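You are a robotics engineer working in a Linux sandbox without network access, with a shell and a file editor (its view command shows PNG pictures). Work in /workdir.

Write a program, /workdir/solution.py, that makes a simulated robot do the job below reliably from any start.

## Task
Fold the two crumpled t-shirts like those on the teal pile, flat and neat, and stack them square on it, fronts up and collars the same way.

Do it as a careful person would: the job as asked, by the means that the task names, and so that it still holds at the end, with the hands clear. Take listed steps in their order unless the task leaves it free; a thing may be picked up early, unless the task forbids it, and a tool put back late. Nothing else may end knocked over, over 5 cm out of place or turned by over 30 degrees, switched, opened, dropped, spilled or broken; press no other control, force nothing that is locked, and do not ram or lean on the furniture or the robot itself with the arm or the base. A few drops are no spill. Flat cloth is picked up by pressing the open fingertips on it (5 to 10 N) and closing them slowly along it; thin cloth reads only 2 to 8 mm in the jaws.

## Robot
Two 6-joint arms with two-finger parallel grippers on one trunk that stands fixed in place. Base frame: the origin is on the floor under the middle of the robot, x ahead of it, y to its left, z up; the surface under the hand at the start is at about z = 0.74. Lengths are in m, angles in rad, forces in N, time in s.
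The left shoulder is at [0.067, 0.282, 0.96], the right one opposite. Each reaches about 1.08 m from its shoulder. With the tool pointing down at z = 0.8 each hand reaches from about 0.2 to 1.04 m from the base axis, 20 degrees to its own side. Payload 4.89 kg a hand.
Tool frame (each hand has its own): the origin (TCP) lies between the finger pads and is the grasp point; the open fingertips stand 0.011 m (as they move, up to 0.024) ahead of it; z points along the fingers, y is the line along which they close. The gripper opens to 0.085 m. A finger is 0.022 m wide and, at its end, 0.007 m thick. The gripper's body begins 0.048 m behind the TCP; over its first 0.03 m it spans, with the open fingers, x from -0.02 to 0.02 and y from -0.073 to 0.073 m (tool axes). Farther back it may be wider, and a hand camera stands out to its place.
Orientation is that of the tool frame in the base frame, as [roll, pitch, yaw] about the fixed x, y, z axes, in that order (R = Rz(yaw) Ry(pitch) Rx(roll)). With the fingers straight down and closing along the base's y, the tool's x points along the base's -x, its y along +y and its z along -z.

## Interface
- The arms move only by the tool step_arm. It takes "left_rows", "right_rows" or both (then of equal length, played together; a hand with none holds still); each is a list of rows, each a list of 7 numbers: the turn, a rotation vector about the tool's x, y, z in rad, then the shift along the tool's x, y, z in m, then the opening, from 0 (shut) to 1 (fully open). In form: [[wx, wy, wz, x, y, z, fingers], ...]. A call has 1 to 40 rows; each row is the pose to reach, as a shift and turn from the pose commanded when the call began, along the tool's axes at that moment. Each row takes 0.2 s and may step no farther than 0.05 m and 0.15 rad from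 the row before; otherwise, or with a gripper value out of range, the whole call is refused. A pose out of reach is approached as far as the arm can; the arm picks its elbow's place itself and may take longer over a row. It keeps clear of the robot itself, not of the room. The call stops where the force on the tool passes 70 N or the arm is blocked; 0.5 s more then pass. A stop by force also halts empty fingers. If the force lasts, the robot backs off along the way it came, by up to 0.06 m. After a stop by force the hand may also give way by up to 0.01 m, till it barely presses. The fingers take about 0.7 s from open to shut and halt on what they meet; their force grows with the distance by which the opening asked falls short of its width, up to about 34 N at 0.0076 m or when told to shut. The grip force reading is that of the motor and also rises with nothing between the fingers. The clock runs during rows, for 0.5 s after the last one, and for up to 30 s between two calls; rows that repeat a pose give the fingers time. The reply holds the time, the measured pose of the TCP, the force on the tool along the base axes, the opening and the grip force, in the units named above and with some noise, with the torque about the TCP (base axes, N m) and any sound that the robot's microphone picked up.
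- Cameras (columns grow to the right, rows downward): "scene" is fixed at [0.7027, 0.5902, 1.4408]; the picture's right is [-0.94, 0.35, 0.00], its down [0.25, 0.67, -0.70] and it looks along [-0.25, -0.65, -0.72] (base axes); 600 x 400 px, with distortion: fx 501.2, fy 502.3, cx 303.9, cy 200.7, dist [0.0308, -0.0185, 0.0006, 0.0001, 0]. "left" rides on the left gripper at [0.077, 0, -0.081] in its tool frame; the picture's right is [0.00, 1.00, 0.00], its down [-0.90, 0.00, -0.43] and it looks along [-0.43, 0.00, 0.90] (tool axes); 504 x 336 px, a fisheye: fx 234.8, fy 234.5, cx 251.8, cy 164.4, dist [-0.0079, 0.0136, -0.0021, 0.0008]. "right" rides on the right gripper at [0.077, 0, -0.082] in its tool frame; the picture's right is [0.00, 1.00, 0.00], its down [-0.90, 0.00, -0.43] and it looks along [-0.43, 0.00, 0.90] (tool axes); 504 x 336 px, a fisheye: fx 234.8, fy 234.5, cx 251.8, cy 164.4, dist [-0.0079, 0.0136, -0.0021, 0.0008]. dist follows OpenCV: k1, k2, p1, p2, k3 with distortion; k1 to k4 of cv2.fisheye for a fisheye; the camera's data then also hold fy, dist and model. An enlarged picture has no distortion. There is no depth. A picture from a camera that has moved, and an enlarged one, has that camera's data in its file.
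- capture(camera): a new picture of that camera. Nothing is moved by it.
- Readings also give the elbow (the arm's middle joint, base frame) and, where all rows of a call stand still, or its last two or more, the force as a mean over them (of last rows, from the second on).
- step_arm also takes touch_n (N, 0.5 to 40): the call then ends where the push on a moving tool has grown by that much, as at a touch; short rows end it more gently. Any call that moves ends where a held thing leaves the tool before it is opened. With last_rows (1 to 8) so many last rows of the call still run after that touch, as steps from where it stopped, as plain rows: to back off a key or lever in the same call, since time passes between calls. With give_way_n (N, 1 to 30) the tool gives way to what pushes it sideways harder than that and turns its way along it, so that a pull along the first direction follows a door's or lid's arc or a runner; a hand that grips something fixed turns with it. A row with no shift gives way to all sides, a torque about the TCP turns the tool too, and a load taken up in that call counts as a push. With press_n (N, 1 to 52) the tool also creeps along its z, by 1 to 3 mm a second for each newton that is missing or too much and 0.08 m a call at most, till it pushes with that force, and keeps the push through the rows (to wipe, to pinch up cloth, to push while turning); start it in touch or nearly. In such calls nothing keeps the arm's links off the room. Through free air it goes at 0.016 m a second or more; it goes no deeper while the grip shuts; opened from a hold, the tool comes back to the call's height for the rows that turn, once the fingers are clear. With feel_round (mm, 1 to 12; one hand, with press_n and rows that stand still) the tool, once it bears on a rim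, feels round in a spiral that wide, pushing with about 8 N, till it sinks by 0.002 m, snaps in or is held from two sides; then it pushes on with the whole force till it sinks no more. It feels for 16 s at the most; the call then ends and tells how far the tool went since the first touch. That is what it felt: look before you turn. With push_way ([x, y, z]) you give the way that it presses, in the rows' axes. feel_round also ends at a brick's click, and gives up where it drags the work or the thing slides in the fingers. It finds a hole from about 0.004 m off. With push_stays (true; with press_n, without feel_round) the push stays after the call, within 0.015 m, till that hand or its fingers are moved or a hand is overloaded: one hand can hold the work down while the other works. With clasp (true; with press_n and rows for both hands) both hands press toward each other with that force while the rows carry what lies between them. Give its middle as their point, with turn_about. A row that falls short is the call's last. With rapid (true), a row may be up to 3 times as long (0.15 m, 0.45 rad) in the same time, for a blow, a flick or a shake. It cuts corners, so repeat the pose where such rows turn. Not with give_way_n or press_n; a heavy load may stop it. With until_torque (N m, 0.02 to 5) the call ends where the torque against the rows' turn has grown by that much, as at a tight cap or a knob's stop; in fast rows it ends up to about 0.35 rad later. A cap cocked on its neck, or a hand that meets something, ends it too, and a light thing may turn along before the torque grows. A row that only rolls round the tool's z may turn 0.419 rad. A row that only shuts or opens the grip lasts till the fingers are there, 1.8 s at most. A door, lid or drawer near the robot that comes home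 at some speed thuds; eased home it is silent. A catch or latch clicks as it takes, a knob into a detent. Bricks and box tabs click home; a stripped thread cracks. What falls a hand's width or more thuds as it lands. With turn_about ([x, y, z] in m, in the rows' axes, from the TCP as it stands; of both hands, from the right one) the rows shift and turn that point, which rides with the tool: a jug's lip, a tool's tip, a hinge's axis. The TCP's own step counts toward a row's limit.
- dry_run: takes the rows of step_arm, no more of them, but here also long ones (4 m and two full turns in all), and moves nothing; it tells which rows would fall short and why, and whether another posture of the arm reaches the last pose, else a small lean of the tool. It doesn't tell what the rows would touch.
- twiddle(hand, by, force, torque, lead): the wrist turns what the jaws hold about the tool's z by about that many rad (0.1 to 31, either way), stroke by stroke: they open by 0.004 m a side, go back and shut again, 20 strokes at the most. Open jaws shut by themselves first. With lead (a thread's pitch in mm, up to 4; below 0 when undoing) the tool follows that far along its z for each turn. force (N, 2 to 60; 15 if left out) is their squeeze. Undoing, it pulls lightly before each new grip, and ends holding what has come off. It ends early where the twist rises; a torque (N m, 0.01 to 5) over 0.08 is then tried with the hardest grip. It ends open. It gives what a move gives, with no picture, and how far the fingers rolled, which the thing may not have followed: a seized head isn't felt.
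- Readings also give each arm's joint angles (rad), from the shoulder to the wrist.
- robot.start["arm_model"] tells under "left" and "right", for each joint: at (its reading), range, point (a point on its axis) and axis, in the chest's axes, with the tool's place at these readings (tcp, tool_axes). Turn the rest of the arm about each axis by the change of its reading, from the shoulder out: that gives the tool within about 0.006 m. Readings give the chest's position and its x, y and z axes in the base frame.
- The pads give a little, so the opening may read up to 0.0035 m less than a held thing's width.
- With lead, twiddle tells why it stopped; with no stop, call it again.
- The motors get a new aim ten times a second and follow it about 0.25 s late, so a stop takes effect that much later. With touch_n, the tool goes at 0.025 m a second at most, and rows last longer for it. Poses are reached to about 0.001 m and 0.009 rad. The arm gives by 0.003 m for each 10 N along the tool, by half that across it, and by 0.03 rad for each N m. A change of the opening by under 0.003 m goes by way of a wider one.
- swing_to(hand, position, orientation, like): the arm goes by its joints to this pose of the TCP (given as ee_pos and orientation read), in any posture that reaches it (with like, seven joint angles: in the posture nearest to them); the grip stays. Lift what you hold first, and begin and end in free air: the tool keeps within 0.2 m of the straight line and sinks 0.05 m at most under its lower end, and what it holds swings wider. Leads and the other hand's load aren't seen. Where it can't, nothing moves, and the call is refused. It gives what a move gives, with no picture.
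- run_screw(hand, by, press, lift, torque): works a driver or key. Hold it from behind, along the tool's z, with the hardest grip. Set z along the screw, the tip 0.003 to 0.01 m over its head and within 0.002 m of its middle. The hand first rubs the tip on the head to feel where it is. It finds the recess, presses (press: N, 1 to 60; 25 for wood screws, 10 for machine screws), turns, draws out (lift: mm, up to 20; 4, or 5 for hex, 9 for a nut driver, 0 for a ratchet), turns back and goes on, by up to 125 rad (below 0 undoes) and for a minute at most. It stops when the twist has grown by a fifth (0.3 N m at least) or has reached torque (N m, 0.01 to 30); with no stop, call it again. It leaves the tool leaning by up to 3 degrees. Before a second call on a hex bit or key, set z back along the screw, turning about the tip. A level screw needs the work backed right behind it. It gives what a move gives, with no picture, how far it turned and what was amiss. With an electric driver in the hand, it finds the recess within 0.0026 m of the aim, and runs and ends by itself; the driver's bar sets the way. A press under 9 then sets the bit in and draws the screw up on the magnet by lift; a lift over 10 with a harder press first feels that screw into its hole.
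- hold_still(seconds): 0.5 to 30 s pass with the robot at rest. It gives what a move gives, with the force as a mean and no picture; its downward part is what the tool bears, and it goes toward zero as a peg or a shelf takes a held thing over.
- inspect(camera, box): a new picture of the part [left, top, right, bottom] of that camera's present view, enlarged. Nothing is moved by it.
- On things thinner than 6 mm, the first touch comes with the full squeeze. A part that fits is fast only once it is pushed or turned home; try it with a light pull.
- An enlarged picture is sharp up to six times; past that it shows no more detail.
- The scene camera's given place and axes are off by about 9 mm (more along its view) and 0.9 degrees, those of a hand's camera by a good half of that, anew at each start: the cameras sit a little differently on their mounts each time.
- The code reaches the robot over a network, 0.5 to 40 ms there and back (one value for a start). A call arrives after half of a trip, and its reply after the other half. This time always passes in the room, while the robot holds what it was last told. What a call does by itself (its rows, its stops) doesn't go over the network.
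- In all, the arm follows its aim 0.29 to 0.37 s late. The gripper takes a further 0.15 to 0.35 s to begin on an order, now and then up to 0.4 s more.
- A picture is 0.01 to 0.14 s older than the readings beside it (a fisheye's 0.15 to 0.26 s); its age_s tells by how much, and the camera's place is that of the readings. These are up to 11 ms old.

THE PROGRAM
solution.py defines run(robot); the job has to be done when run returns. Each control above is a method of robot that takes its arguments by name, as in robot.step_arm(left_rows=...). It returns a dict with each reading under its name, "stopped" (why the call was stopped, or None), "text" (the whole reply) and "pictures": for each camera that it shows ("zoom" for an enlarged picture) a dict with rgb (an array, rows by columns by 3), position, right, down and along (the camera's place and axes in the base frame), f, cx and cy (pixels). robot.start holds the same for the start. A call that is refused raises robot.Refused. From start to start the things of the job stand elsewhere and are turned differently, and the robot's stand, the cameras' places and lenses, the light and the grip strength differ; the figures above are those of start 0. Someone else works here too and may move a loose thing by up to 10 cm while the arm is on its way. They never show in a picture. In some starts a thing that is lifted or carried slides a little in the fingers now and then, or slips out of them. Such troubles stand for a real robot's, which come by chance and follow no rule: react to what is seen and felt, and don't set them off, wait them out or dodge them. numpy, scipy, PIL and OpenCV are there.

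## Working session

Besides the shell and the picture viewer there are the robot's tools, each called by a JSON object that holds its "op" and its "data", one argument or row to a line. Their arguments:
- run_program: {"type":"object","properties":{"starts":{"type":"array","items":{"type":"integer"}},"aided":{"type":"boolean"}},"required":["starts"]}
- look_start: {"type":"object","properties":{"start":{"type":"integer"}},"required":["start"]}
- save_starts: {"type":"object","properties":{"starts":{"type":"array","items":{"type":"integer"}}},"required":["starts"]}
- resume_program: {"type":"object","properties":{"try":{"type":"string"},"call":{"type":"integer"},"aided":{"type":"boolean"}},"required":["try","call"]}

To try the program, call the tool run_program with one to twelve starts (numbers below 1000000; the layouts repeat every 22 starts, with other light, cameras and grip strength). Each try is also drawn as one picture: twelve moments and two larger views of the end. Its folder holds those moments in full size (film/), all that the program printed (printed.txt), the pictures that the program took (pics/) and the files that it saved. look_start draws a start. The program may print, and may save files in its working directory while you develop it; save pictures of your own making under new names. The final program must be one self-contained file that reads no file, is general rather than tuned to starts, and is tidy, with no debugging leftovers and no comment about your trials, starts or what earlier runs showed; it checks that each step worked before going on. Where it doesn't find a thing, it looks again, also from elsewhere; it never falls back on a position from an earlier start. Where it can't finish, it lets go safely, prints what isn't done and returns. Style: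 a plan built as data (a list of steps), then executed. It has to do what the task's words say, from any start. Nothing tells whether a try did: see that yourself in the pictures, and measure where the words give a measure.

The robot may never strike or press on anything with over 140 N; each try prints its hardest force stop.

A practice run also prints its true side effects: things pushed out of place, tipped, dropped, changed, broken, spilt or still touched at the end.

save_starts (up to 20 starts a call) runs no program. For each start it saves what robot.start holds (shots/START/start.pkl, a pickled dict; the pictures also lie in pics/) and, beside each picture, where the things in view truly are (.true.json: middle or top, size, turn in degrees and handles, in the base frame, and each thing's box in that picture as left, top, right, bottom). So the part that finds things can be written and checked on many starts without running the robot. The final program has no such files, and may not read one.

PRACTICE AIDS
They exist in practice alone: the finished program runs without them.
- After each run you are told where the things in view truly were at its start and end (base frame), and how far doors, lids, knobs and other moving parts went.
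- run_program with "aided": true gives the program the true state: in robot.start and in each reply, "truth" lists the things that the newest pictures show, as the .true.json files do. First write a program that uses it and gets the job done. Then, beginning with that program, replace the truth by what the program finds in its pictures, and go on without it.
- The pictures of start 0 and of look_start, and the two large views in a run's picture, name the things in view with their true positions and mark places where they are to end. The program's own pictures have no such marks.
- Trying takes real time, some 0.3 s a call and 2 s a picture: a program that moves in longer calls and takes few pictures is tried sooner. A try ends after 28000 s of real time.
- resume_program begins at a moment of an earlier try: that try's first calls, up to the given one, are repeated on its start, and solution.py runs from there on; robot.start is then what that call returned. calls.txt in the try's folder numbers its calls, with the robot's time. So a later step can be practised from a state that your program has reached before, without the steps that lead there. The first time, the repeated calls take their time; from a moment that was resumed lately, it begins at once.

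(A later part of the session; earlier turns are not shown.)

View /workdir/m.png

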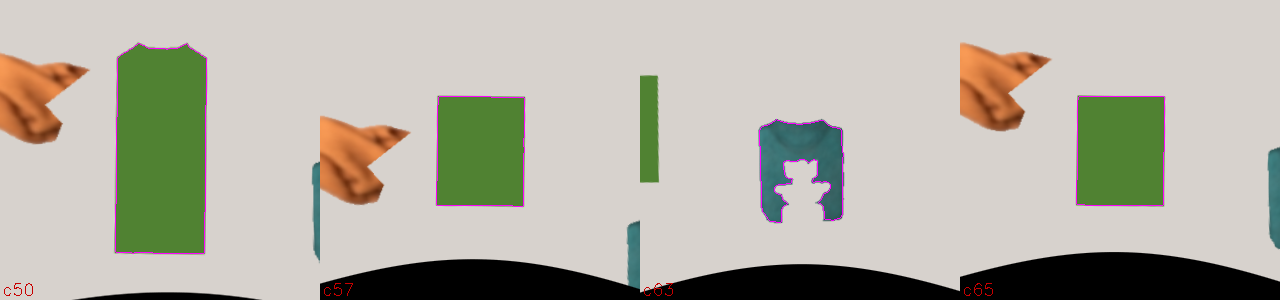

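```bash
cd /workdir && ls dev && cat dev/build.sh && wc -l dev/p*.py && cat /tmp/ed.py
```

```text
ab.py
base.py
big.py
build.sh
cal_eval.py
cal_test.py
chk.py
dbg.py
ds.py
e1.py
e2.py
e2lib.py
e3.py
e4.py
e5.py
e6.py
e7.py
e8.py
e9.py
f1.py
f2.py
fin.py
flaps.py
force.py
g1.py
g2.py
h.py
lg.py
lib.py
mk.py
mock.py
mont.py
old
orc.py
orc2.py
orc3.py
orc_show.py
p0_head.py
p1_arms.py
p2_eyes.py
p2b_shirt.py
p3_cell.py
p4_steps.py
rec.py
sheet.py
st.py
st2.py
state.py
stk.py
t_collar.py
t_hem.py
t_hem2.py
t_table.py
v13
v20
v25
v28
vis.py
#!/bin/bash
# build.sh [extra files]; without any, the tidy version
cd /workdir; P="dev/p0_head.py dev/p1_arms.py dev/p2_eyes.py dev/p2b_shirt.py dev/p3_cell.py dev/p4_steps.py"
if [ $# -eq 0 ]; then cat $P | grep -vE '^\s*(self|cell)\.note\(' > solution.py; else cat $P "$@" > solution.py; fi
python3 -c "import runpy,os; os.chdir('/tmp'); runpy.run_path('/workdir/solution.py')" && date
   73 dev/p0_head.py
  169 dev/p1_arms.py
  224 dev/p2_eyes.py
  185 dev/p2b_shirt.py
  309 dev/p3_cell.py
  446 dev/p4_steps.py
 1406 total
def sub(f, a, b):
    s = open(f).read(); assert s.count(a) == 1, (f, a, s.count(a)); open(f, 'w').write(s.replace(a, b))
```

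```bash
cd /workdir && dev/build.sh && wc -l solution.py && sed -n 1,420p solution.py
```

```text
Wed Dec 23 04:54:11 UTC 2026
1392 solution.py
"""Folds two crumpled t-shirts and stacks them on the teal pile.

Each shirt is worked open till it lies flat on its front, folded at both sides and in half, and laid on the pile
front up. All is seen with the hand cameras, as outlines on the table. Every step begins with a look that checks
the step before; where that one did not hold, the shirt is laid flat anew.
"""
from collections import namedtuple
from itertools import takewhile

import cv2
import numpy as np
from scipy.ndimage import map_coordinates
from scipy.optimize import least_squares
from scipy.spatial.transform import Rotation

HANDS = ("left", "right")
SIDE = {"left": 1, "right": -1}
OTHER = {"left": "right", "right": "left"}
TABLE_Z = 0.74
X, Y = np.array([1.0, 0.0]), np.array([0.0, 1.0])


class Setback(Exception):
    """A move did not work; its step can be tried again."""


class Undone(Setback):
    """The shirt does not lie as the steps so far should have left it."""


def unit(v):
    v = np.asarray(v, float)
    return v / (np.linalg.norm(v) + 1e-12)


def perp(v):
    """v turned a quarter to the left."""
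    return np.array([-v[1], v[0]])


def heading(v):
    return float(np.degrees(np.arctan2(v[1], v[0])))


def direction(degrees):
    return np.array([np.cos(np.radians(degrees)), np.sin(np.radians(degrees))])


def wrap(degrees, period=360):
    return (degrees + period / 2) % period - period / 2


def dist(a, b):
    return float(np.linalg.norm(np.subtract(a, b)))


def over(xy, height):
    """The point that high over the table."""
    return np.array([xy[0], xy[1], TABLE_Z + height])


def turn(axis, degrees):
    return cv2.Rodrigues(unit(axis) * np.radians(degrees))[0]


def polyline(points, spacing=0.006):
    """Evenly spaced points along the line through the given ones."""
    points = np.asarray(points, float)
    run = np.r_[0, np.cumsum(np.linalg.norm(np.diff(points, axis=0), axis=1))]
    at = np.linspace(0, run[-1], max(2, int(round(run[-1] / spacing)) + 1))
    return np.c_[np.interp(at, run, points[:, 0]), np.interp(at, run, points[:, 1])]


ARM_BASE = {"left": np.array([0.06, 0.42]), "right": np.array([0.06, -0.42])}
TIP = 0.024  # places of a hand are those of its shut fingertips, this far ahead of the TCP
SHOULDER_Z, ARM_OFFSET, WRIST_LINK, TOOL_LINK = 0.96, 0.133, 0.1, 0.242 + TIP
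ARM_FOLDED, ARM_STRETCHED = 0.175, 0.795  # from the shoulder to the wrist
MOST_LEAN = 38  # degrees; with more the wrist comes near the table
FAST, BRISK, SLOW = 0.135, 0.09, 0.045  # m a row
JAWS = 0.085


def pointing_down(yaw=0.0, pitch=0.0, roll=0.0):
    """The tool's axes; with yaw 0 the fingers close along y and the camera faces away from the robot."""
    return turn((0, 0, 1), yaw) @ turn((0, 1, 0), -pitch) @ turn((1, 0, 0), roll) @ np.diag([-1.0, 1.0, -1.0])


def arm_plane(hand, xy):
    """Heading (degrees) of the arm that reaches xy, and how far out along it xy lies."""
    d = np.asarray(xy[:2]) - ARM_BASE[hand]
    r = max(np.linalg.norm(d), ARM_OFFSET + 0.01)
    return heading(d) + SIDE[hand] * np.degrees(np.arcsin(ARM_OFFSET / r)), np.sqrt(r * r - ARM_OFFSET ** 2)


def out_of_reach(hand, p, axes):
    """1 for a pose that is too far, -1 for one that is too near, else 0."""
    wrist = p - TOOL_LINK * axes[:, 2]
    way, out = arm_plane(hand, wrist)
    link = WRIST_LINK * unit([-axes[2, 2], axes[:2, 2] @ direction(way)])
    length = np.hypot(out - link[0], wrist[2] - link[1] - SHOULDER_Z)
    return 1 if length > ARM_STRETCHED else -1 if length < ARM_FOLDED or out < ARM_OFFSET else 0


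def leaning(hand, p, axes, degrees):
    """The axes with the fingers leant outward, away from the arm's base."""
    return turn((*-perp(direction(arm_plane(hand, p)[0])), 0), degrees) @ axes


def lean_needed(hand, p, axes=pointing_down()):
    """By how many degrees the fingers have to lean outward (below zero: inward) to reach p."""
    sign = out_of_reach(hand, p, axes)
    low, high = 0.0, 80.0 * sign
    for _ in range(9 * abs(sign)):
        mid = (low + high) / 2
        low, high = (mid, high) if out_of_reach(hand, p, leaning(hand, p, axes, mid)) == sign else (low, mid)
    return high


def reaching(hand, p, axes):
    """The tool's axes nearest to the given ones with which the hand reaches p."""
    return leaning(hand, p, axes, lean_needed(hand, p, axes))


def level_pitch(hand, p, yaw, roll=0):
    """The pitch that does most of the leaning, for a pitch leaves the two fingertips level."""
    return min(range(-35, 36, 5), key=lambda a: 6 * abs(lean_needed(hand, p, pointing_down(yaw, a, roll))) + abs(a))


def clearance(places):
    """The gap, seen from above, between the middle lines of the two arms with their hands at these places."""
    lines = []
    for hand, xy in places.items():
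        way = direction(arm_plane(hand, xy)[0])
        wrist = xy[:2] - WRIST_LINK * way
        lines.append(polyline([xy[:2], wrist, wrist + SIDE[hand] * ARM_OFFSET * perp(way), ARM_BASE[hand]], 0.02))
    return np.linalg.norm(lines[0][:, None] - lines[1], axis=2).min()


def workable(places):
    """Whether the hands get down to these places on the table."""
    return all(abs(lean_needed(h, over(xy, 0))) <= MOST_LEAN for h, xy in places.items())


def handiest(xy):
    return min(HANDS, key=lambda h: dist(xy, ARM_BASE[h]))


class Aim:
    """Where a hand is to go and how wide it is to open; what is None stays. The tool leans where it must to reach."""

    def __init__(self, p=None, yaw=None, pitch=None, roll=None, width=None):
        self.p, self.angles, self.width = p, (yaw, pitch, roll), width

    def angles_after(self, before):
        return np.array([old if new is None else new for old, new in zip(before, self.angles)], float)


class Arms:
    """Turns aims in the base frame into rows for step_arm."""

    def __init__(self, robot):
        self.robot, self.reading = robot, robot.start
        self.width = {h: self.opening(h) for h in HANDS}
        self.angles = {h: np.array([wrap(heading(self.axes(h)[:2, 1]) - 90), 0, 0]) for h in HANDS}

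    def place(self, hand):
        return self.reading[hand + "_ee_pos"] + TIP * self.axes(hand)[:, 2]

    def axes(self, hand):
        return Rotation.from_euler("xyz", self.reading[hand + "_orientation"]).as_matrix()

    def yaw(self, hand):
        return self.angles[hand][0]

    def opening(self, hand):
        return self.reading[hand + "_opening"]

    def move(self, *legs, step=FAST, hold=0, **options):
        """Runs through the legs, each a dict of aims by hand, with "step" or "rows" if it has its own pace."""
        if max(leg.get("step", step) for leg in legs) > SLOW:
            options["rapid"] = True
        tracks, self.angles = self._tracks(legs, step, 0.42 if "rapid" in options else 0.14)
        tracks = {h: t + t[-1:] * hold for h, t in tracks.items()}
        for first in range(0, max(map(len, tracks.values())), 40):
            part = {h: t[first:first + 40] for h, t in tracks.items()}
            self.reading = self.robot.step_arm(**self._rows(part), **options)
            self.width.update({h: t[-1][2] for h, t in part.items()})
            if self.reading["stopped"]:
                break
        return self.reading["stopped"]

    def have_room(self, *legs):
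        """Whether the arms could run through the legs without meeting; nothing moves."""
        tracks = {h: t[::-1 - len(t) // 40][::-1] for h, t in self._tracks(legs, SLOW, 0.42)[0].items()}
        return "would meet" not in self.robot.dry_run(**self._rows(tracks))["text"]

    def _tracks(self, legs, step, turn_a_row):
        """The poses, row by row, of the hands that the legs name, and the angles that they end with."""
        hands = [h for h in HANDS if any(h in leg for leg in legs)]
        tracks, angles = {h: [(self.place(h), self.axes(h), self.width[h])] for h in hands}, dict(self.angles)
        for leg in legs:
            aims, pace = {h: leg.get(h, Aim()) for h in hands}, leg.get("step", step)
            least = [int(dist(tracks[h][-1][0], aim.p) / pace) for h, aim in aims.items() if aim.p is not None]
            for count in range(max([leg.get("rows", 1)] + least), 200):
                pieces = {h: self._piece(h, tracks[h][-1], angles[h], aim, count) for h, aim in aims.items()}
                if all(self._within(tracks[h][-1:] + pieces[h], pace, turn_a_row) for h in hands):
                    break
            for h, aim in aims.items():
                tracks[h] += pieces[h]
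                angles[h] = aim.angles_after(angles[h])
        return {h: t[1:] for h, t in tracks.items()}, angles

    @staticmethod
    def _piece(hand, start, angles0, aim, count):
        """So many poses from start to the aim."""
        p0, axes0, width0 = start
        p1 = p0 if aim.p is None else np.asarray(aim.p, float)
        width1 = width0 if aim.width is None else aim.width
        angles1 = aim.angles_after(angles0)

        def plain(share):
            return reaching(hand, p0 + share * (p1 - p0), pointing_down(*(angles0 + share * (angles1 - angles0))))

        off = Rotation.from_matrix(plain(0).T @ axes0).as_rotvec()
        fading = aim.p is not None or aim.angles != (None, None, None)
        return [(p0 + s * (p1 - p0), plain(s) @ Rotation.from_rotvec(off * (1 - s * fading)).as_matrix(),
                 width0 + s * (width1 - width0)) for s in np.arange(1, count + 1) / count]

    @staticmethod
    def _within(track, shift, angle):
        return all(dist(a[0], b[0]) <= shift + 1e-6 and np.trace(a[1].T @ b[1]) >= 1 + 2 * np.cos(angle)
                   for a, b in zip(track, track[1:]))

    def _rows(self, tracks):
        rows = {}
        for hand, track in tracks.items():
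            tcp, axes0 = self.reading[hand + "_ee_pos"], self.axes(hand)
            rows[hand + "_rows"] = [[*Rotation.from_matrix(axes0.T @ axes).as_rotvec().tolist(),
                                     *(axes0.T @ (p - TIP * axes[:, 2] - tcp)).tolist(),
                                     float(np.clip(width / JAWS, 0, 1))] for p, axes, width in track]
        return rows

# ---------------------------------------------------------------- pictures

MAP_X, MAP_Y, MAP_SIZE, PIXEL = 1.3, 1.1, (600, 1050), 0.002  # the top view: its far left corner, rows and columns


def to_world(pixels):
    pixels = np.asarray(pixels, float)
    return np.stack([MAP_X - pixels[..., 1] * PIXEL, MAP_Y - pixels[..., 0] * PIXEL], -1)


def to_map(xy):
    xy = np.asarray(xy, float)
    return np.stack([(MAP_Y - xy[..., 1]) / PIXEL, (MAP_X - xy[..., 0]) / PIXEL], -1)


def points_of(mask):
    """The places on the table of a mask's pixels."""
    return to_world(np.argwhere(mask)[:, ::-1])


MAP_POINTS = points_of(np.ones(MAP_SIZE)).reshape(*MAP_SIZE, 2)


def blur(image, sigma):
    return cv2.GaussianBlur(image.astype(np.float32), (0, 0), sigma)


def morph(mask, operation, size):
    kernel = cv2.getStructuringElement(cv2.MORPH_ELLIPSE, (size, size))
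    return cv2.morphologyEx(mask.astype(np.uint8), operation, kernel) > 0


class View:
    """A hand camera's picture; mount is the shift and turn by which the camera sits off its given place."""

    def __init__(self, hand, picture, mount=np.zeros(6)):
        self.hand, self.picture, self.rgb = hand, picture, np.ascontiguousarray(picture["rgb"])
        given = Rotation.from_matrix(np.array([picture[k] for k in ("right", "down", "along")]).T).as_matrix()
        self.origin = np.asarray(picture["position"], float) + given @ mount[:3]
        self.axes = given @ Rotation.from_rotvec(mount[3:]).as_matrix()
        self._grids = {}

    def project(self, points):
        q = (points - self.origin) @ self.axes
        r = np.hypot(q[..., 0], q[..., 1]) + 1e-12
        angle = np.arctan2(r, q[..., 2])
        scale = angle * np.polyval([*self.picture["dist"][::-1], 1], angle * angle) / r
        return (self.picture["cx"] + self.picture["f"] * q[..., 0] * scale,
                self.picture["cy"] + self.picture["fy"] * q[..., 1] * scale)

    def from_above(self, image, height=0.0):
        """The image laid on the level plane that high over the table."""
        if height not in self._grids:
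            u, v = self.project(np.dstack([MAP_POINTS, np.full(MAP_SIZE, TABLE_Z + height)]))
            self._grids[height] = u.astype(np.float32), v.astype(np.float32)
        return cv2.remap(image, *self._grids[height], cv2.INTER_LINEAR)

    def clear(self, height=0.0):
        """The part of the top view that neither the lens's rim nor the open fingers hide."""
        v, u = np.mgrid[:self.rgb.shape[0], :self.rgb.shape[1]]
        u, v = np.abs(u - self.picture["cx"]) / self.picture["f"], (v - self.picture["cy"]) / self.picture["f"]
        free = (np.hypot(u, v) < 1.04) & (v < 0.56) & ~((v > 0.13) & (u > 0.29) & (u < 0.5 + 1.2 * v))
        return self.from_above(free.astype(np.float32), height) > 0.99

    def balanced(self):
        """The picture with the table's colour as white."""
        rgb = self.rgb.astype(np.float32) + 2
        top = rgb.max(2)
        pale = (top >= np.percentile(top, 55)) & (rgb.min(2) > 0.5 * top)
        return rgb / np.median(rgb[pale], 0)

    def cloth(self, colour, height=0.004):
        """The top view's mask of cloth of that colour, without its print."""
        r, g, b = cv2.split(self.from_above(self.balanced(), height) + 0.01)
        if colour == "orange":
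            mask = (r > 1.33 * g) & (r > 1.75 * b)
        elif colour == "green":
            mask = (g > 1.12 * r) & (g > 1.38 * b)
        else:
            mask = (g > 1.4 * r) & (b > 1.35 * r)
        return morph(mask & (np.maximum(r, g) > 0.08), cv2.MORPH_OPEN, 3)


def find_mounts(views):
    """How each hand's camera sits: the mounts with which the rays to the same spots of cloth meet best."""
    height = 0.035
    origins, axes = np.array([v.origin for v in views]), np.array([v.axes for v in views])
    owner = np.array([HANDS.index(v.hand) for v in views])
    mounts = np.zeros((2, 6))
    for loss in ("soft_l1", "cauchy"):
        placed = [View(v.hand, v.picture, mounts[k]) for v, k in zip(views, owner)]
        textures = [_texture(v, height) for v in placed]
        pairs, rays = [], []
        for i, j in zip(*np.tril_indices(len(views), -1)):
            if dist(origins[i], origins[j]) < 0.45:
                spots = _track(textures[i], textures[j])
                pairs += [(i, j)] * len(spots[0])
                rays.append(np.stack([(np.c_[to_world(s), np.full(len(s), TABLE_Z + height)] - placed[k].origin)
                                      @ placed[k].axes for s, k in zip(spots, (i, j))], 1))
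        if len(pairs) < 40:
            break
        pairs, rays = np.array(pairs), np.concatenate(rays)

        def gaps(flat):
            m = flat.reshape(2, 6)
            turned = axes @ Rotation.from_rotvec(m[owner, 3:]).as_matrix()
            shifted = origins + np.einsum("nij,nj->ni", axes, m[owner, :3])
            lines = np.einsum("nkij,nkj->nki", turned[pairs], rays)
            normal = np.cross(lines[:, 0], lines[:, 1])
            gap = ((shifted[pairs[:, 0]] - shifted[pairs[:, 1]]) * normal).sum(1) / np.linalg.norm(normal, axis=1)
            return np.r_[gap / 0.001, (m / np.repeat([0.005, 0.008], 3)).ravel()]

        mounts = least_squares(gaps, mounts.ravel(), loss=loss, x_scale=0.005).x.reshape(2, 6)
    return dict(zip(HANDS, mounts))


def _texture(view, height):
    rgb = view.from_above(view.balanced(), height) + 0.04
    coloured = morph(rgb.max(2) > 1.7 * rgb.min(2), cv2.MORPH_OPEN, 5)
    coloured = morph(morph(coloured, cv2.MORPH_CLOSE, 31), cv2.MORPH_DILATE, 7)
    grey = np.log(rgb.mean(2))
    return (np.clip(128 + 200 * (grey - blur(grey, 8)), 0, 255).astype(np.uint8),
            coloured & morph(view.clear(height), cv2.MORPH_ERODE, 15))


def _track(first, second):
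    spots = cv2.goodFeaturesToTrack(first[0], 150, 0.02, 6, mask=(first[1] & second[1]).astype(np.uint8), blockSize=7)
    if spots is None:
        return np.zeros((0, 2)), np.zeros((0, 2))
    there, found, error = cv2.calcOpticalFlowPyrLK(first[0], second[0], spots, None, winSize=(17, 17))
    back, refound, _ = cv2.calcOpticalFlowPyrLK(second[0], first[0], there, None, winSize=(17, 17))
    good = ((found & refound) > 0)[:, 0] & (np.linalg.norm(back - spots, axis=2)[:, 0] < 0.4) & (error[:, 0] < 22)
    return spots[good, 0], there[good, 0]


class Shape:
    """The outline of a piece of cloth on the table."""

    def __init__(self, view, colour, contour, height):
        self.view, self.colour, self.height = view, colour, height
        self.mask = cv2.drawContours(np.zeros(MAP_SIZE, np.uint8), [contour], -1, 1, -1) > 0
        self.outline = to_world(contour[:, 0])
        self.points = points_of(self.mask)
        self.centre = self.points.mean(0)
        self.area = len(self.points) * PIXEL ** 2
        self.whole = bool(view.clear(height)[morph(self.mask, cv2.MORPH_DILATE, 5)].all())
        outer, inner = (cv2.distanceTransform(m.astype(np.uint8), cv2.DIST_L2, 0) for m in (~self.mask, self.mask))
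        self._distance = blur(np.where(self.mask, 0.5 - inner, outer - 0.5), 0.8) * PIXEL

    def outside(self, xy):
        """How far these points lie outside the outline; below zero within it."""
        pixels = to_map(xy)
        return map_coordinates(self._distance, [pixels[..., 1].ravel(), pixels[..., 0].ravel()], float, 1,
                               mode="nearest").reshape(pixels.shape[:-1])

    def covers(self, xy):
        return self.outside(xy) < 0

    def innermost(self):
        return self.points[self.outside(self.points).argmin()]

    def tip(self, way):
        """The outermost point in that direction, and the way from it into the cloth."""
        out = self.outline @ way
        point = self.outline[out > out.max() - 0.003].mean(0)
        return point, self.inward(point)

    def inward(self, point, radius=0.045):
        return unit(self.points[np.linalg.norm(self.points - point, axis=1) < radius].mean(0) - point)

    def ends(self):
        """The two points farthest apart."""
        hull = self.outline[cv2.convexHull(self.outline.astype(np.float32), returnPoints=False)[:, 0]]
        apart = np.linalg.norm(hull[:, None] - hull, axis=2)
        i, j = np.unravel_index(apart.argmax(), apart.shape)
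        return hull[i], hull[j]
```

```bash
cd /workdir && sed -n 420,950p solution.py
```

```text
def find_shape(view, colour, table=None, height=0.004):
    """The largest piece of cloth of that colour (on the table, once that is known), or None."""
    mask = view.cloth(colour, height)
    if table is not None:
        mask &= table.holds(MAP_POINTS, -0.06)
    contours = cv2.findContours(morph(mask, cv2.MORPH_CLOSE, 5).astype(np.uint8), cv2.RETR_EXTERNAL,
                                cv2.CHAIN_APPROX_NONE)[0]
    largest = max(contours, key=cv2.contourArea, default=None)
    if largest is None or cv2.contourArea(largest) * PIXEL ** 2 < 0.006:
        return None
    return Shape(view, colour, largest, height)


class Table:
    """The table's near, far and left edge, found as long straight lines round the things that lie on it."""

    def __init__(self, views, things):
        greys = np.array([np.where(morph(v.clear(), cv2.MORPH_ERODE, 9),
                                   np.log(blur(v.from_above(v.balanced()).mean(2), 1.2) + 0.03), np.nan)
                          for v in views])
        low, high = np.min(things, 0), np.max(things, 0)
        self.near = self._edge(greys, 0, low[0] - 0.42, low[0] - 0.06, low[1] + 0.15, high[1] + 0.3, True)
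        self.far = self._edge(greys, 0, max(high[0] + 0.06, self.near + 0.5), self.near + 0.95,
                              low[1], high[1] + 0.3, False)
        self.left = self._edge(greys, 1, high[1] + 0.2, min(high[1] + 0.9, MAP_Y - 0.02),
                               self.near + 0.03, self.near + 0.4, False)

    @staticmethod
    def _edge(greys, axis, start, end, side0, side1, last):
        greys = greys if axis == 0 else greys.transpose(0, 2, 1)
        along, across = (MAP_X, MAP_Y) if axis == 0 else (MAP_Y, MAP_X)
        band = greys[:, :, int((across - side1) / PIXEL):int((across - side0) / PIXEL)]
        steps = np.ma.masked_invalid(band[:, 4:] - band[:, :-4]).transpose(1, 0, 2).reshape(band.shape[1] - 4, -1)
        strength = np.abs(np.ma.median(steps, axis=1).filled(0)) * (steps.count(1) > 60)
        places = along - (np.arange(len(strength)) + 2) * PIXEL
        strength[(places < start) | (places > end)] = 0
        strong = np.flatnonzero(strength >= min(0.5 * strength.max(), 0.15))
        first = strong[0] if last else strong[-1]
        window = np.arange(max(first - 5, 0), min(first + 6, len(strength)))
        return float(places[window[strength[window].argmax()]])

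    def holds(self, xy, margin=0.0):
        xy = np.asarray(xy)
        return (xy[..., 0] > self.near + margin) & (xy[..., 0] < self.far - margin) & (xy[..., 1] < self.left - margin)


# ---------------------------------------------------------------- the shirt

# Half of a flat shirt's outline: across from the middle, and up from the line between the collar's tips.
NECK = np.array([(0.0, -0.012), (0.03, -0.009), (0.049, 0.0), (0.056, -0.007)])
SHOULDER, CUFF_TOP, CUFF_LOW = np.array([0.135, -0.047]), np.array([0.235, -0.128]), np.array([0.175, -0.192])
ARMPIT, HALF_WIDTH, LENGTH = np.array([0.152, -0.182]), 0.151, 0.424
HALF_FOLDED, FOLDED_LENGTH, PILE_HEIGHT, THICKNESS = 0.09, 0.222, 0.042, 0.024  # those of the shirts on the pile
PILE_MIDDLE = 0.118  # below its collar
SIDE_FOLD = 0.083  # from the middle; lifted and laid down, the shirt spreads to HALF_FOLDED
FIRST_FOLD = 0.206  # below the collar; the pinch that lifts the folded shirt draws its fold on to FOLDED_LENGTH


def both_sides(points):
    points = np.asarray(points, float)
    return np.vstack([points[::-1] * (-1, 1), points])


def grid(across, up, spacing=0.01):
    return np.stack(np.meshgrid(np.arange(*across, spacing), np.arange(*up, spacing)), -1).reshape(-1, 2)


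class Frame:
    """A shirt's own axes on the table: the origin between the collar's tips, up from the hem to the collar."""

    def __init__(self, origin, up, misfit=0.0):
        self.origin, self.up, self.misfit = np.asarray(origin, float), unit(up), misfit
        self.across = perp(self.up)

    def world(self, own):
        return self.origin + np.asarray(own, float) @ np.array([self.across, self.up])

    def own(self, xy):
        return (np.asarray(xy) - self.origin) @ np.array([self.across, self.up]).T


def fit_frame(shape, line, frame, softness=0.003):
    """Shifts and turns the frame till the line, given in it, lies on the outline."""
    def gaps(pose):
        return shape.outside(Frame(pose[:2], direction(pose[2])).world(line))

    best = least_squares(gaps, [*frame.origin, heading(frame.up)], loss="soft_l1", f_scale=softness,
                         x_scale=[0.01, 0.01, 3], max_nfev=30)
    return Frame(best.x[:2], direction(best.x[2]), float(np.sqrt(np.mean(best.fun ** 2))))


def find_collars(shape):
    """Frames in which the outline runs like a neck between two shoulders, the best first."""
    ring = polyline(np.vstack([shape.outline, shape.outline[:1]]), 0.004)
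    chord = np.roll(ring, -14, 0) - np.roll(ring, 14, 0)
    middles = (np.roll(ring, -14, 0) + np.roll(ring, 14, 0)) / 2
    chest = grid((-0.09, 0.091), (-0.17, -0.04), 0.02)
    found = []
    for droop in (-0.008, 0.005, 0.02):
        line = polyline(both_sides([*NECK, SHOULDER - (0.005, droop)]), 0.005)
        rough = []
        for middle, along in zip(middles, chord):
            for frame in (Frame(middle, way * perp(along)) for way in (1, -1)):
                if shape.covers(frame.world([(0, -0.08), (0, 0.03)])).tolist() == [True, False]:
                    frame.misfit = shape.outside(frame.world(line)).std()
                    rough.append(frame)
        for frame in _apart(rough)[:3]:
            frame = fit_frame(shape, line, frame)
            notch = shape.outside(frame.world(both_sides(NECK[:3])))
            frame.misfit += 0.02 * (1 - shape.covers(frame.world(chest)).mean()) + 0.5 * np.abs(notch).mean()
            found.append(frame)
    return _apart(found)


def _apart(frames):
    kept = []
    for frame in sorted(frames, key=lambda f: f.misfit):
        if all(dist(frame.origin, other.origin) > 0.03 for other in kept):
            kept.append(frame)
    return kept


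def pale_mask(shape):
    """What is pale in the top view, and not of the shirt's colour."""
    view = shape.view
    return ~view.cloth(shape.colour, shape.height) & (view.from_above(view.balanced(), shape.height).min(2) > 0.35)


def print_spots(shape):
    """The points of the print that show."""
    return points_of(morph(shape.mask, cv2.MORPH_ERODE, 5) & pale_mask(shape))


def front_up(shape, frame=None, top=0.07):
    """Whether the print shows on the chest, from top down; without a frame, whether it shows at all."""
    spots = print_spots(shape)
    if frame:
        across, up = frame.own(spots).T
        spots = spots[(np.abs(across) < 0.08) & (-0.25 < up) & (up < -top)]
    return len(spots) * PIXEL ** 2 > 0.00016


def edge_along(shape, start, way, most=0.3):
    """Where a walk from start, inside the cloth, leaves it."""
    steps = start + np.arange(0, most, 0.001)[:, None] * way
    return steps[np.argmax(np.r_[shape.outside(steps)[:-1] > 0, True])]


Edge = namedtuple("Edge", "run inward")  # a stretch of the outline, and the way from it into the cloth


def straight_edges(shape, shortest, longest):
    """The straight stretches of the outline that lie between two outer corners."""
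    ring = polyline(np.vstack([shape.outline, shape.outline[:1]]), 0.003)[:-1]
    bulge = shape.covers(ring[:, None] + 0.02 * direction(np.arange(0, 360, 10)).T).mean(1)
    bulge = (np.roll(bulge, 1) + 2 * bulge + np.roll(bulge, -1)) / 4
    corners = [i for i in range(len(ring)) if bulge[i] < 0.37 and bulge[i] <= np.roll(bulge, 6 - i)[:13].min()]
    edges = []
    for i in corners:
        for j in corners:
            run = np.roll(ring, -i, 0)[:(j - i) % len(ring) + 1]
            if shortest < dist(ring[i], ring[j]) < longest and len(run) * 0.003 < 1.25 * dist(ring[i], ring[j]):
                inward = perp(unit(run[-12] - run[11]))
                inward *= 1 if shape.covers(run[len(run) // 2] + 0.01 * inward) else -1
                if np.ptp(run[11:-11] @ inward) < 0.014:
                    edges.append(Edge(run, inward))
    return edges


def stitching(shape, run, inward):
    """How much darker than the cloth beside it a line just inside that edge is."""
    depths = np.arange(0.004, 0.0241, 0.001)
    edge = run[10:-10]
    edge = cv2.blur(edge, (1, 7), borderType=cv2.BORDER_REFLECT)[3:-3]
    points = edge[:, None] + depths[:, None] * inward
    u, v = shape.view.project(np.dstack([points, np.full(points.shape[:2], TABLE_Z + shape.height)]))
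    grey = np.log(map_coordinates(shape.view.rgb[..., :2].mean(2) + 3.0, [v, u], order=3, mode="nearest"))
    dip = np.median(np.minimum(grey[:, :-10], grey[:, 10:]) - grey[:, 5:-5], 0)
    return float(dip.max())


def find_hem(shape, crease=None):
    """The edge that is most like a hem and the shirt's frame by it, if any; one facing the way crease is a fold."""
    best, best_score = (None, None), -0.15
    for edge in straight_edges(shape, 0.255, 0.33):
        if crease is None or edge.inward @ crease > -0.9:
            start = Frame((edge.run[0] + edge.run[-1]) / 2 + LENGTH * edge.inward, edge.inward)
            frame = fit_frame(shape, body_line(), start)
            score = stitching(shape, *edge) - 8 * min(frame.misfit, 0.02)
            if score > best_score:
                best, best_score = (edge, frame), score
    return best


def body_line(left=HALF_WIDTH, right=HALF_WIDTH, top=0.22, length=LENGTH):
    """The lower edge, and the sides up to top; they are that far from the middle."""
    sides = [polyline([(u, -top), (u, 0.02 - length)]) for u in (left, -right)]
    return np.vstack([*sides, polyline([(left - 0.02, -length), (0.02 - right, -length)])])


def folded_line():
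    """The outline of a shirt on the pile."""
    top = polyline(both_sides([*NECK, (HALF_FOLDED, -0.035)]))
    return np.vstack([top, body_line(HALF_FOLDED, HALF_FOLDED, 0.035, FOLDED_LENGTH)])


def fit_folded(shape, ups):
    """The frame of a folded shirt whose collar points about one of these ways (degrees)."""
    starts = [Frame(shape.centre + PILE_MIDDLE * direction(up), direction(up)) for up in ups]
    return min((fit_frame(shape, folded_line(), start) for start in starts), key=lambda frame: frame.misfit)


def fit_pile(shape):
    """The frame of the pile's top shirt, whose print lies away from the collar."""
    spots = print_spots(shape)
    return fit_folded(shape, [heading(shape.centre - spots.mean(0))] if len(spots) > 300 else range(0, 360, 45))


def beyond_folded(frame, xy):
    """How far these points lie outside the box of the folded shirt in that frame."""
    return (np.abs(frame.own(xy) + (0, FOLDED_LENGTH / 2)) - (HALF_FOLDED, FOLDED_LENGTH / 2)).max(-1)


def sleeve_cover(shape, frame, side):
    """How much of that sleeve's place is covered."""
    corners = np.array([SHOULDER, CUFF_TOP, CUFF_LOW, ARMPIT], np.float32)
    around = grid((0.15, 0.24), (-0.2, -0.04), 0.005)
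    inside = [p for p in around if cv2.pointPolygonTest(corners, p.tolist(), False) > 0]
    return float(shape.covers(frame.world(np.array(inside) * (side, 1))).mean())


# ---------------------------------------------------------------- looking, pinching, laying down

CAMERA_IN_TOOL, CAMERA_TILT = np.array([0.077, 0.0, -0.081 - TIP]), 25.5
SURVEY_POSES = [((0.55, 0.30, 1.2), (0, -8, 0)), ((0.62, 0.22, 1.03), (-80, -20, 0)), ((0.46, 0.25, 0.98), (0, 20, 0)),
                ((0.62, 0.33, 1.1), (60, -30, 0)), ((0.59, 0.32, 1.08), (0, -20, -30))]  # the left hand's; mirrored
COLOURS = ("green", "orange")
HELD = 0.0015  # the jaws read more than this with cloth in them
WALL_GAP = 0.11  # what a hand with its camera, or a wrist, takes up
NEAREST_WRIST = 0.21  # ahead of the robot's middle
TIME_LIMIT = 1500
SIDE_BY_SIDE = {"left": -90, "right": 90}  # the yaws with which the hands get nearest to each other


class Pinch:
    """A place to pinch: the fingers close along `across` from that width, while the hand shifts by sweep."""

    def __init__(self, xy, inward, across, width, sweep, height=0.0):
        self.xy, self.inward, self.across, self.width, self.sweep = xy, inward, across, width, sweep
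        self.height = height

    @property
    def end(self):
        return self.xy + self.sweep

    def deeper(self):
        return Pinch(self.xy + 0.009 * self.inward, self.inward, self.across, self.width + 0.004, self.sweep,
                     self.height)


def corner_pinch(point, inward, inset=0.022, height=0.0):
    """Gathers a ridge that runs into the corner."""
    across = perp(inward)
    return Pinch(point + inset * inward - 0.005 * across, inward, across, 0.042, 0.01 * across, height)


def edge_pinch(point, inward, depth=0.026, gap=0.008, height=0.0):
    """One finger stays on the cloth, that far from its edge; the other sweeps the edge up to it."""
    width = depth + gap
    return Pinch(point + (depth - width / 2) * inward, inward, inward, width, width / 2 * inward, height)


def by_side(pinches):
    return dict(zip(HANDS, sorted(pinches, key=lambda p: -p.xy[1])))


def abreast(hands, centre, across, width, height, **angles):
    """Aims for one hand at centre or for both, width apart; across leads from the right hand to the left."""
    return {h: Aim(over(centre + SIDE[h] * width / 2 * across, height), **{k: a[h] for k, a in angles.items()})
            for h in hands}


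class Cell:
    """The robot at the table: what it knows of it, and the moves that all steps share."""

    def __init__(self, robot):
        self.robot, self.arms = robot, Arms(robot)
        self.mounts = {h: np.zeros(6) for h in HANDS}
        self.table = self.pile = self.middle = self.last_look = None
        self.home = None  # the pile's frame before it was slid away
        self.places = {}  # by colour
        self.stacked = []  # for each shirt laid on the pile: its colour, and the pile's two ends in its own axes

    def out_of_time(self):
        return self.arms.reading["time"] > TIME_LIMIT

    def capture(self, hand):
        return View(hand, self.robot.capture(camera=hand)["pictures"][hand], self.mounts[hand])

    def survey(self):
        """Finds the cameras' mounts, the pile, the shirts and the table, and picks the middle of the work."""
        self.mounts = {h: np.zeros(6) for h in HANDS}
        views = [View(h, self.robot.start["pictures"][h]) for h in HANDS]
        for shift in ((0, 0, 0), (0.1, 0.2, 0.05), (-0.1, 0.1, 0.1)):
            for place, (yaw, pitch, roll) in SURVEY_POSES:
                self.arms.move({h: Aim(np.add(place, shift) * (1, SIDE[h], 1), SIDE[h] * yaw, pitch, SIDE[h] * roll,
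                                       JAWS) for h in HANDS}, hold=2)
                views += [self.capture(h) for h in HANDS]
            mounts = find_mounts(views[-12:])
            placed = [View(v.hand, v.picture, mounts[v.hand]) for v in views[-10:]]
            found = {c: [s for s in (find_shape(v, c, None, 0.03) for v in placed[:6]) if s]
                     for c in ("teal", *COLOURS)}
            if all(found.values()):
                break
        else:
            raise Setback("the pile and the two shirts are not all to be seen")
        best = {c: max(shapes, key=lambda s: (s.whole, -dist(s.centre, s.view.origin[:2])))
                for c, shapes in found.items()}
        self.mounts, self.places = mounts, {c: shape.centre for c, shape in best.items()}
        self.table = table = Table(placed, list(self.places.values()))
        self.pile = fit_pile(best["teal"])
        self.middle = np.array([np.clip(0.56, table.near + 0.245, table.far - 0.38),
                                np.clip(0.0, self.places["teal"][1] + 0.395, table.left - 0.58)])

    def top(self):
        """The pile's height."""
        return PILE_HEIGHT + THICKNESS * len(self.stacked)

    def top_colour(self):
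        return self.stacked[-1][0] if self.stacked else "teal"

    def free(self, xy):
        """Whether this point is on the table, clear of the pile, and leaves a hand room before the wall."""
        return self.table.holds(xy, 0.008) and xy[0] < self.table.far - WALL_GAP \
            and beyond_folded(self.pile, xy) > 0.045

    def can_pinch(self, pinches, gap=0.118):
        places = {h: p.xy for h, p in pinches.items()}
        apart = len(places) < 2 or clearance(places) > gap
        return apart and workable(places) and all(map(self.free, places.values()))

    def resting(self, hand):
        y = self.middle[1] + SIDE[hand] * 0.42 if self.table else SIDE[hand] * 0.42
        return Aim((0.45, y, 1.1), 0, 0, 0)

    def alone(self, hand, aim):
        """A leg for that hand, with the other one out of its way."""
        return {hand: aim, OTHER[hand]: self.resting(OTHER[hand])}

    @staticmethod
    def viewpoint(hand, xy, height):
        """From that high, as nearly straight above xy as the hand reaches."""
        for back in np.arange(0.0, 0.6, 0.03):
            origin = over(xy - back * unit(xy - ARM_BASE[hand]), height)
            pitch = np.degrees(np.arctan2(xy[0] - origin[0], height)) + 13 - CAMERA_TILT
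            place = origin - pointing_down(0, pitch) @ CAMERA_IN_TOOL
            if out_of_reach(hand, place, pointing_down(0, pitch)) <= 0:
                break
        return Aim(place, 0, pitch, 0, JAWS)

    def look(self, colour, height=0.56, level=0.004):
        """The outline of that shirt, at that level; looks again, also from elsewhere, till all of it is in view."""
        if self.last_look and self.last_look[:3] == (colour, level, self.arms.reading["time"]):
            return self.last_look[3]
        spots = [self.places[colour]] + [self.middle + [0.08, y] for y in (0.0, 0.4, -0.4)]
        shape = None
        for attempt in range(6):
            xy = np.minimum(shape.centre if shape else spots[attempt % len(spots)], (self.table.far - WALL_GAP, 1.0))
            eye = handiest(xy)
            aim = self.viewpoint(eye, xy, height + 0.04 * min(attempt, 3))
            self.arms.move(self.alone(eye, aim), hold=2)
            if dist(self.arms.place(eye), aim.p) > 0.1:  # the arms are in each other's way
                self.let_go(HANDS)
                self.arms.move(self.alone(eye, aim), hold=2)
            shape = find_shape(self.capture(eye), colour, self.table, level)
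            if shape and (shape.whole or attempt >= 2):
                self.places[colour] = shape.centre
                self.last_look = colour, level, self.arms.reading["time"], shape
                return shape
        raise Setback(f"the {colour} shirt is not to be seen")

    def trailing(self, ends, way, degrees):
        """The rolls with which the fingertips trail behind hands that go that way, if their wrists have room."""
        xs = [xy[0] for xy in ends.values()]
        room = self.table.far - WALL_GAP + 0.02 - max(xs) if way[0] > 0 else min(xs) - NEAREST_WRIST
        degrees = min(degrees, np.degrees(np.arcsin(np.clip(room / (TOOL_LINK * abs(way[0]) + 1e-6), 0, 1))))
        return {h: -degrees * float(way @ direction(self.arms.yaw(h) + 90)) for h in ends}

    def pinch(self, pinches, wishes=None, pitches=None):
        """Presses the open fingertips on the cloth and closes them along it; an empty hand tries again farther in.

        Each hand takes the yaw nearer to its wish. Gives the places that the hands hold."""
        arms, pinches = self.arms, dict(pinches)
        if not workable({h: p.xy for h, p in pinches.items()}) or \
                max(p.xy[0] for p in pinches.values()) > self.table.far - WALL_GAP:
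            raise Setback("a place to pinch is out of reach")
        wishes = wishes or {h: arm_plane(h, p.xy)[0] for h, p in pinches.items()}
        yaws = {h: wishes[h] + wrap(heading(p.across) - 90 - wishes[h], 180) for h, p in pinches.items()}
        pitches = pitches or {h: level_pitch(h, over(p.xy, p.height), yaws[h]) for h, p in pinches.items()}
        near = min(pinches, key=lambda h: pinches[h].xy[0])
        if np.ptp(list(yaws.values())) < 20:  # of hands that face the same way, the near one leans off the far one
            pitches[near] = max(pitches.values(), key=abs)
        above = {h: Aim(over(pinches[h].xy, pinches[h].height + 0.11), yaws[h], pitches[h], 0, pinches[h].width)
                 if h in pinches else self.resting(h) for h in HANDS}
        approach, gap = [above], above["left"].p[1] - above["right"].p[1]
        if gap < 0.1:  # where their ways cross, the near hand waits for the far one
            waiting = Aim(above[near].p + np.r_[0, SIDE[near] * (0.25 - gap), 0.08], *above[near].angles)
            approach.insert(0, {**above, near: waiting})
        floor = {h: p.height + 0.011 * abs(np.sin(np.radians(pitches[h]))) for h, p in pinches.items()}
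        empty = dict(pinches)
        for force in (7, 9, 10):
            arms.move(*approach, {"step": 0.06, **{h: Aim(over(p.xy, floor[h] + 0.015)) for h, p in empty.items()}},
                      {h: Aim(over(p.xy, floor[h] + 0.004)) for h, p in empty.items()}, hold=1)
            if any(dist(arms.place(h), over(p.xy, floor[h])) > 0.03 for h, p in empty.items()):
                raise Setback("a hand did not get to the cloth")
            arms.move({"rows": 3, **{h: Aim(over(p.xy, floor[h] + 0.002)) for h, p in empty.items()}},
                      {"rows": 5, **{h: Aim(over(p.end, floor[h] + 0.005), width=0.0) for h, p in empty.items()}},
                      step=SLOW, hold=2, press_n=force)
            empty = {h: p.deeper() for h, p in empty.items() if arms.opening(h) < HELD}
            if not empty:
                return {h: p.end for h, p in pinches.items()}
            pinches.update(empty)
            lifted = {h: Aim(over(p.xy, floor[h] + 0.035), width=p.width) for h, p in empty.items()}
            approach = [{"rows": 4, **lifted}]
        raise Setback(f"the {' and the '.join(empty)} hand got no cloth")

    def holding(self):
        return [h for h in HANDS if self.arms.width[h] == 0 and self.arms.opening(h) >= HELD]

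    def carry(self, *legs, **options):
        """A move with cloth in the hands that it names."""
        stopped = self.arms.move(*legs, **options)
        if any(h in leg and h not in self.holding() for leg in legs for h in HANDS):
            raise Setback("the cloth has slipped from a hand")
        if stopped and "touch_n" not in options and \
                any(dist(self.arms.place(h), legs[-1][h].p) > 0.025 for h in HANDS if h in legs[-1]):
            raise Setback(stopped)

    def parting(self, ends, width, away):
        """The legs that open the hands at these aims and lift them off the cloth, aslant toward away."""
        def lifted(shift, height, righting):
            aims = {}
            for h, end in ends.items():
                roll = end.angles[2]
                trails = roll * (away @ direction(self.arms.yaw(h) + 90)) <= 0
                aims[h] = Aim(end.p + np.r_[shift * away, height], roll=roll * (1 - righting * trails), width=width)
            return aims

        return [{"rows": 2, **lifted(0, 0.004, 0)}, {"rows": 2, **lifted(0, 0.004, 0)},
                {"rows": 2, **lifted(1, 0.025, 0.3)}, {"step": BRISK, **lifted(1.2, 0.11, 1)}]

    def let_go(self, hands, width=0.042, away=0 * X):
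        """Opens the hands and lifts them; straight up if they are blocked on the way aslant."""
        for shift in (away, 0 * X):
            ends = {h: Aim(self.arms.place(h), roll=self.arms.angles[h][2]) for h in hands}
            if not self.arms.move(*self.parting(ends, width, shift)):
                break

    def roomy(self, routes, width, away):
        """The first of these lists of legs that leaves the arms room, also to let go at its end."""
        for legs in routes:
            beyond = {h: Aim(aim.p + np.r_[0.6 * away, 0]) for h, aim in legs[-1].items()}
            if self.arms.have_room(*legs, beyond, *self.parting(legs[-1], width, away)):
                break
        return legs

    def empty_hands(self):
        """Puts down over the middle what hangs from the hands, and opens them."""
        arms, self.last_look = self.arms, None
        high = [h for h in self.holding() if arms.place(h)[2] > TABLE_Z + 0.16]
        if high:
            idle = {h: self.resting(h) for h in HANDS if h not in high}
            arms.move({**idle, **{h: Aim(over(arms.place(h), 0.45), pitch=0, roll=0) for h in high}},
                      abreast(high, self.middle + 0.2 * X, Y, 0.3 * (len(high) - 1), 0.45),
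                      abreast(high, self.middle - 0.15 * X, Y, 0.3 * (len(high) - 1), 0.04), step=BRISK)
        low = [h for h in HANDS if arms.width[h] == 0 or arms.place(h)[2] < TABLE_Z + 0.1]
        if low:
            self.let_go(low)

    def lay_line(self, hand):
        """Lets the shirt hang from one hand and draws it out along the table; gives the way that it was drawn."""
        way = SIDE[hand] * Y
        centre = np.maximum(self.middle, (0, self.pile.origin[1] + 0.42))
        start, end = centre - 0.2 * way, centre + 0.23 * way
        here = self.arms.place(hand)[:2]
        past_pile = beyond_folded(self.pile, here) < 0.06
        self.carry({hand: Aim(over(here, 0.5) if past_pile else over((here + start) / 2, 0.38))},
                   {hand: Aim(over(start - 0.05 * way, 0.55), arm_plane(hand, self.middle)[0], 0)},
                   {"rows": 2, hand: Aim()}, {"step": BRISK, hand: Aim(over(start, 0.44))},
                   {"step": BRISK, hand: Aim(over(end - 0.05 * way, 0.045))},
                   {"step": SLOW, hand: Aim(over(end, 0.016))}, step=0.12)
        self.let_go([hand])
        return way

    def spread(self, pinches, most, drop, way, span, tilt):
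        """Hangs the shirt from both hands, pulls it taut (no wider than most) and lays it down, drawing it that way.

        drop is its length below the hands; span is where, along way, they begin and end. Gives way back."""
        arms = self.arms
        swing = wrap(90 - heading(pinches["left"].xy - pinches["right"].xy))
        held = self.pinch(pinches, {h: -SIDE[h] * 40 - swing / 2 for h in HANDS})
        line, width = unit(held["left"] - held["right"]), dist(*held.values()) - 0.01
        self.carry(abreast(HANDS, sum(held.values()) / 2, line, width, 0.18),
                   abreast(HANDS, self.middle, Y, width, drop + 0.06, yaw={h: arms.yaw(h) + swing for h in HANDS},
                           pitch=dict.fromkeys(HANDS, 0)), step=0.11)
        self.carry(abreast(HANDS, self.middle, Y, max(most, width + 0.004), drop + 0.06), step=SLOW, touch_n=2.2)
        width = dist(arms.place("left"), arms.place("right")) - 0.006
        start, end = (self.middle + s * way for s in span)
        self.carry(abreast(HANDS, start, Y, width, drop + 0.025), {"rows": 2, "left": Aim()},
                   {"step": 0.07, **abreast(HANDS, end - 0.04 * way, Y, width, 0.036,
                                            roll=self.trailing(dict.fromkeys(HANDS, end), way, tilt))},
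                   {"step": SLOW, **abreast(HANDS, end, Y, width, 0.012)}, step=BRISK)
        self.let_go(HANDS, *((0.03, 0.03 * way) if tilt else ()))
        return way

    def fold(self, pinches, point, way, wishes, level, rise):
        """Carries the pinched places to their mirror images, that high, in the line through point across way."""
        held = self.pinch(pinches, wishes)
        radii = {h: (point - xy) @ way for h, xy in held.items()}
        pitches = {h: self.arms.angles[h][1] for h in held}
        shares = np.linspace(0, 1, 3 + int(np.pi * max(radii.values()) / 0.04))[1:]

        def route(tilt, near_righting):
            righting = {h: near_righting if held[h][0] < held[OTHER[h]][0] else 1 for h in held}
            rolls = self.trailing({h: held[h] + 2 * radii[h] * way for h in held}, way, tilt)
            return [{h: Aim(over(held[h] + r * (1 - np.cos(np.pi * s)) * way,
                                 rise * r * np.sin(np.pi * s) + level * s + 0.004 * (1 - s)),
                            pitch=pitches[h] * (1 - righting[h] * s), roll=rolls[h] * max(0, 2 * s - 1))
                     for h, r in radii.items()} for s in shares]
```

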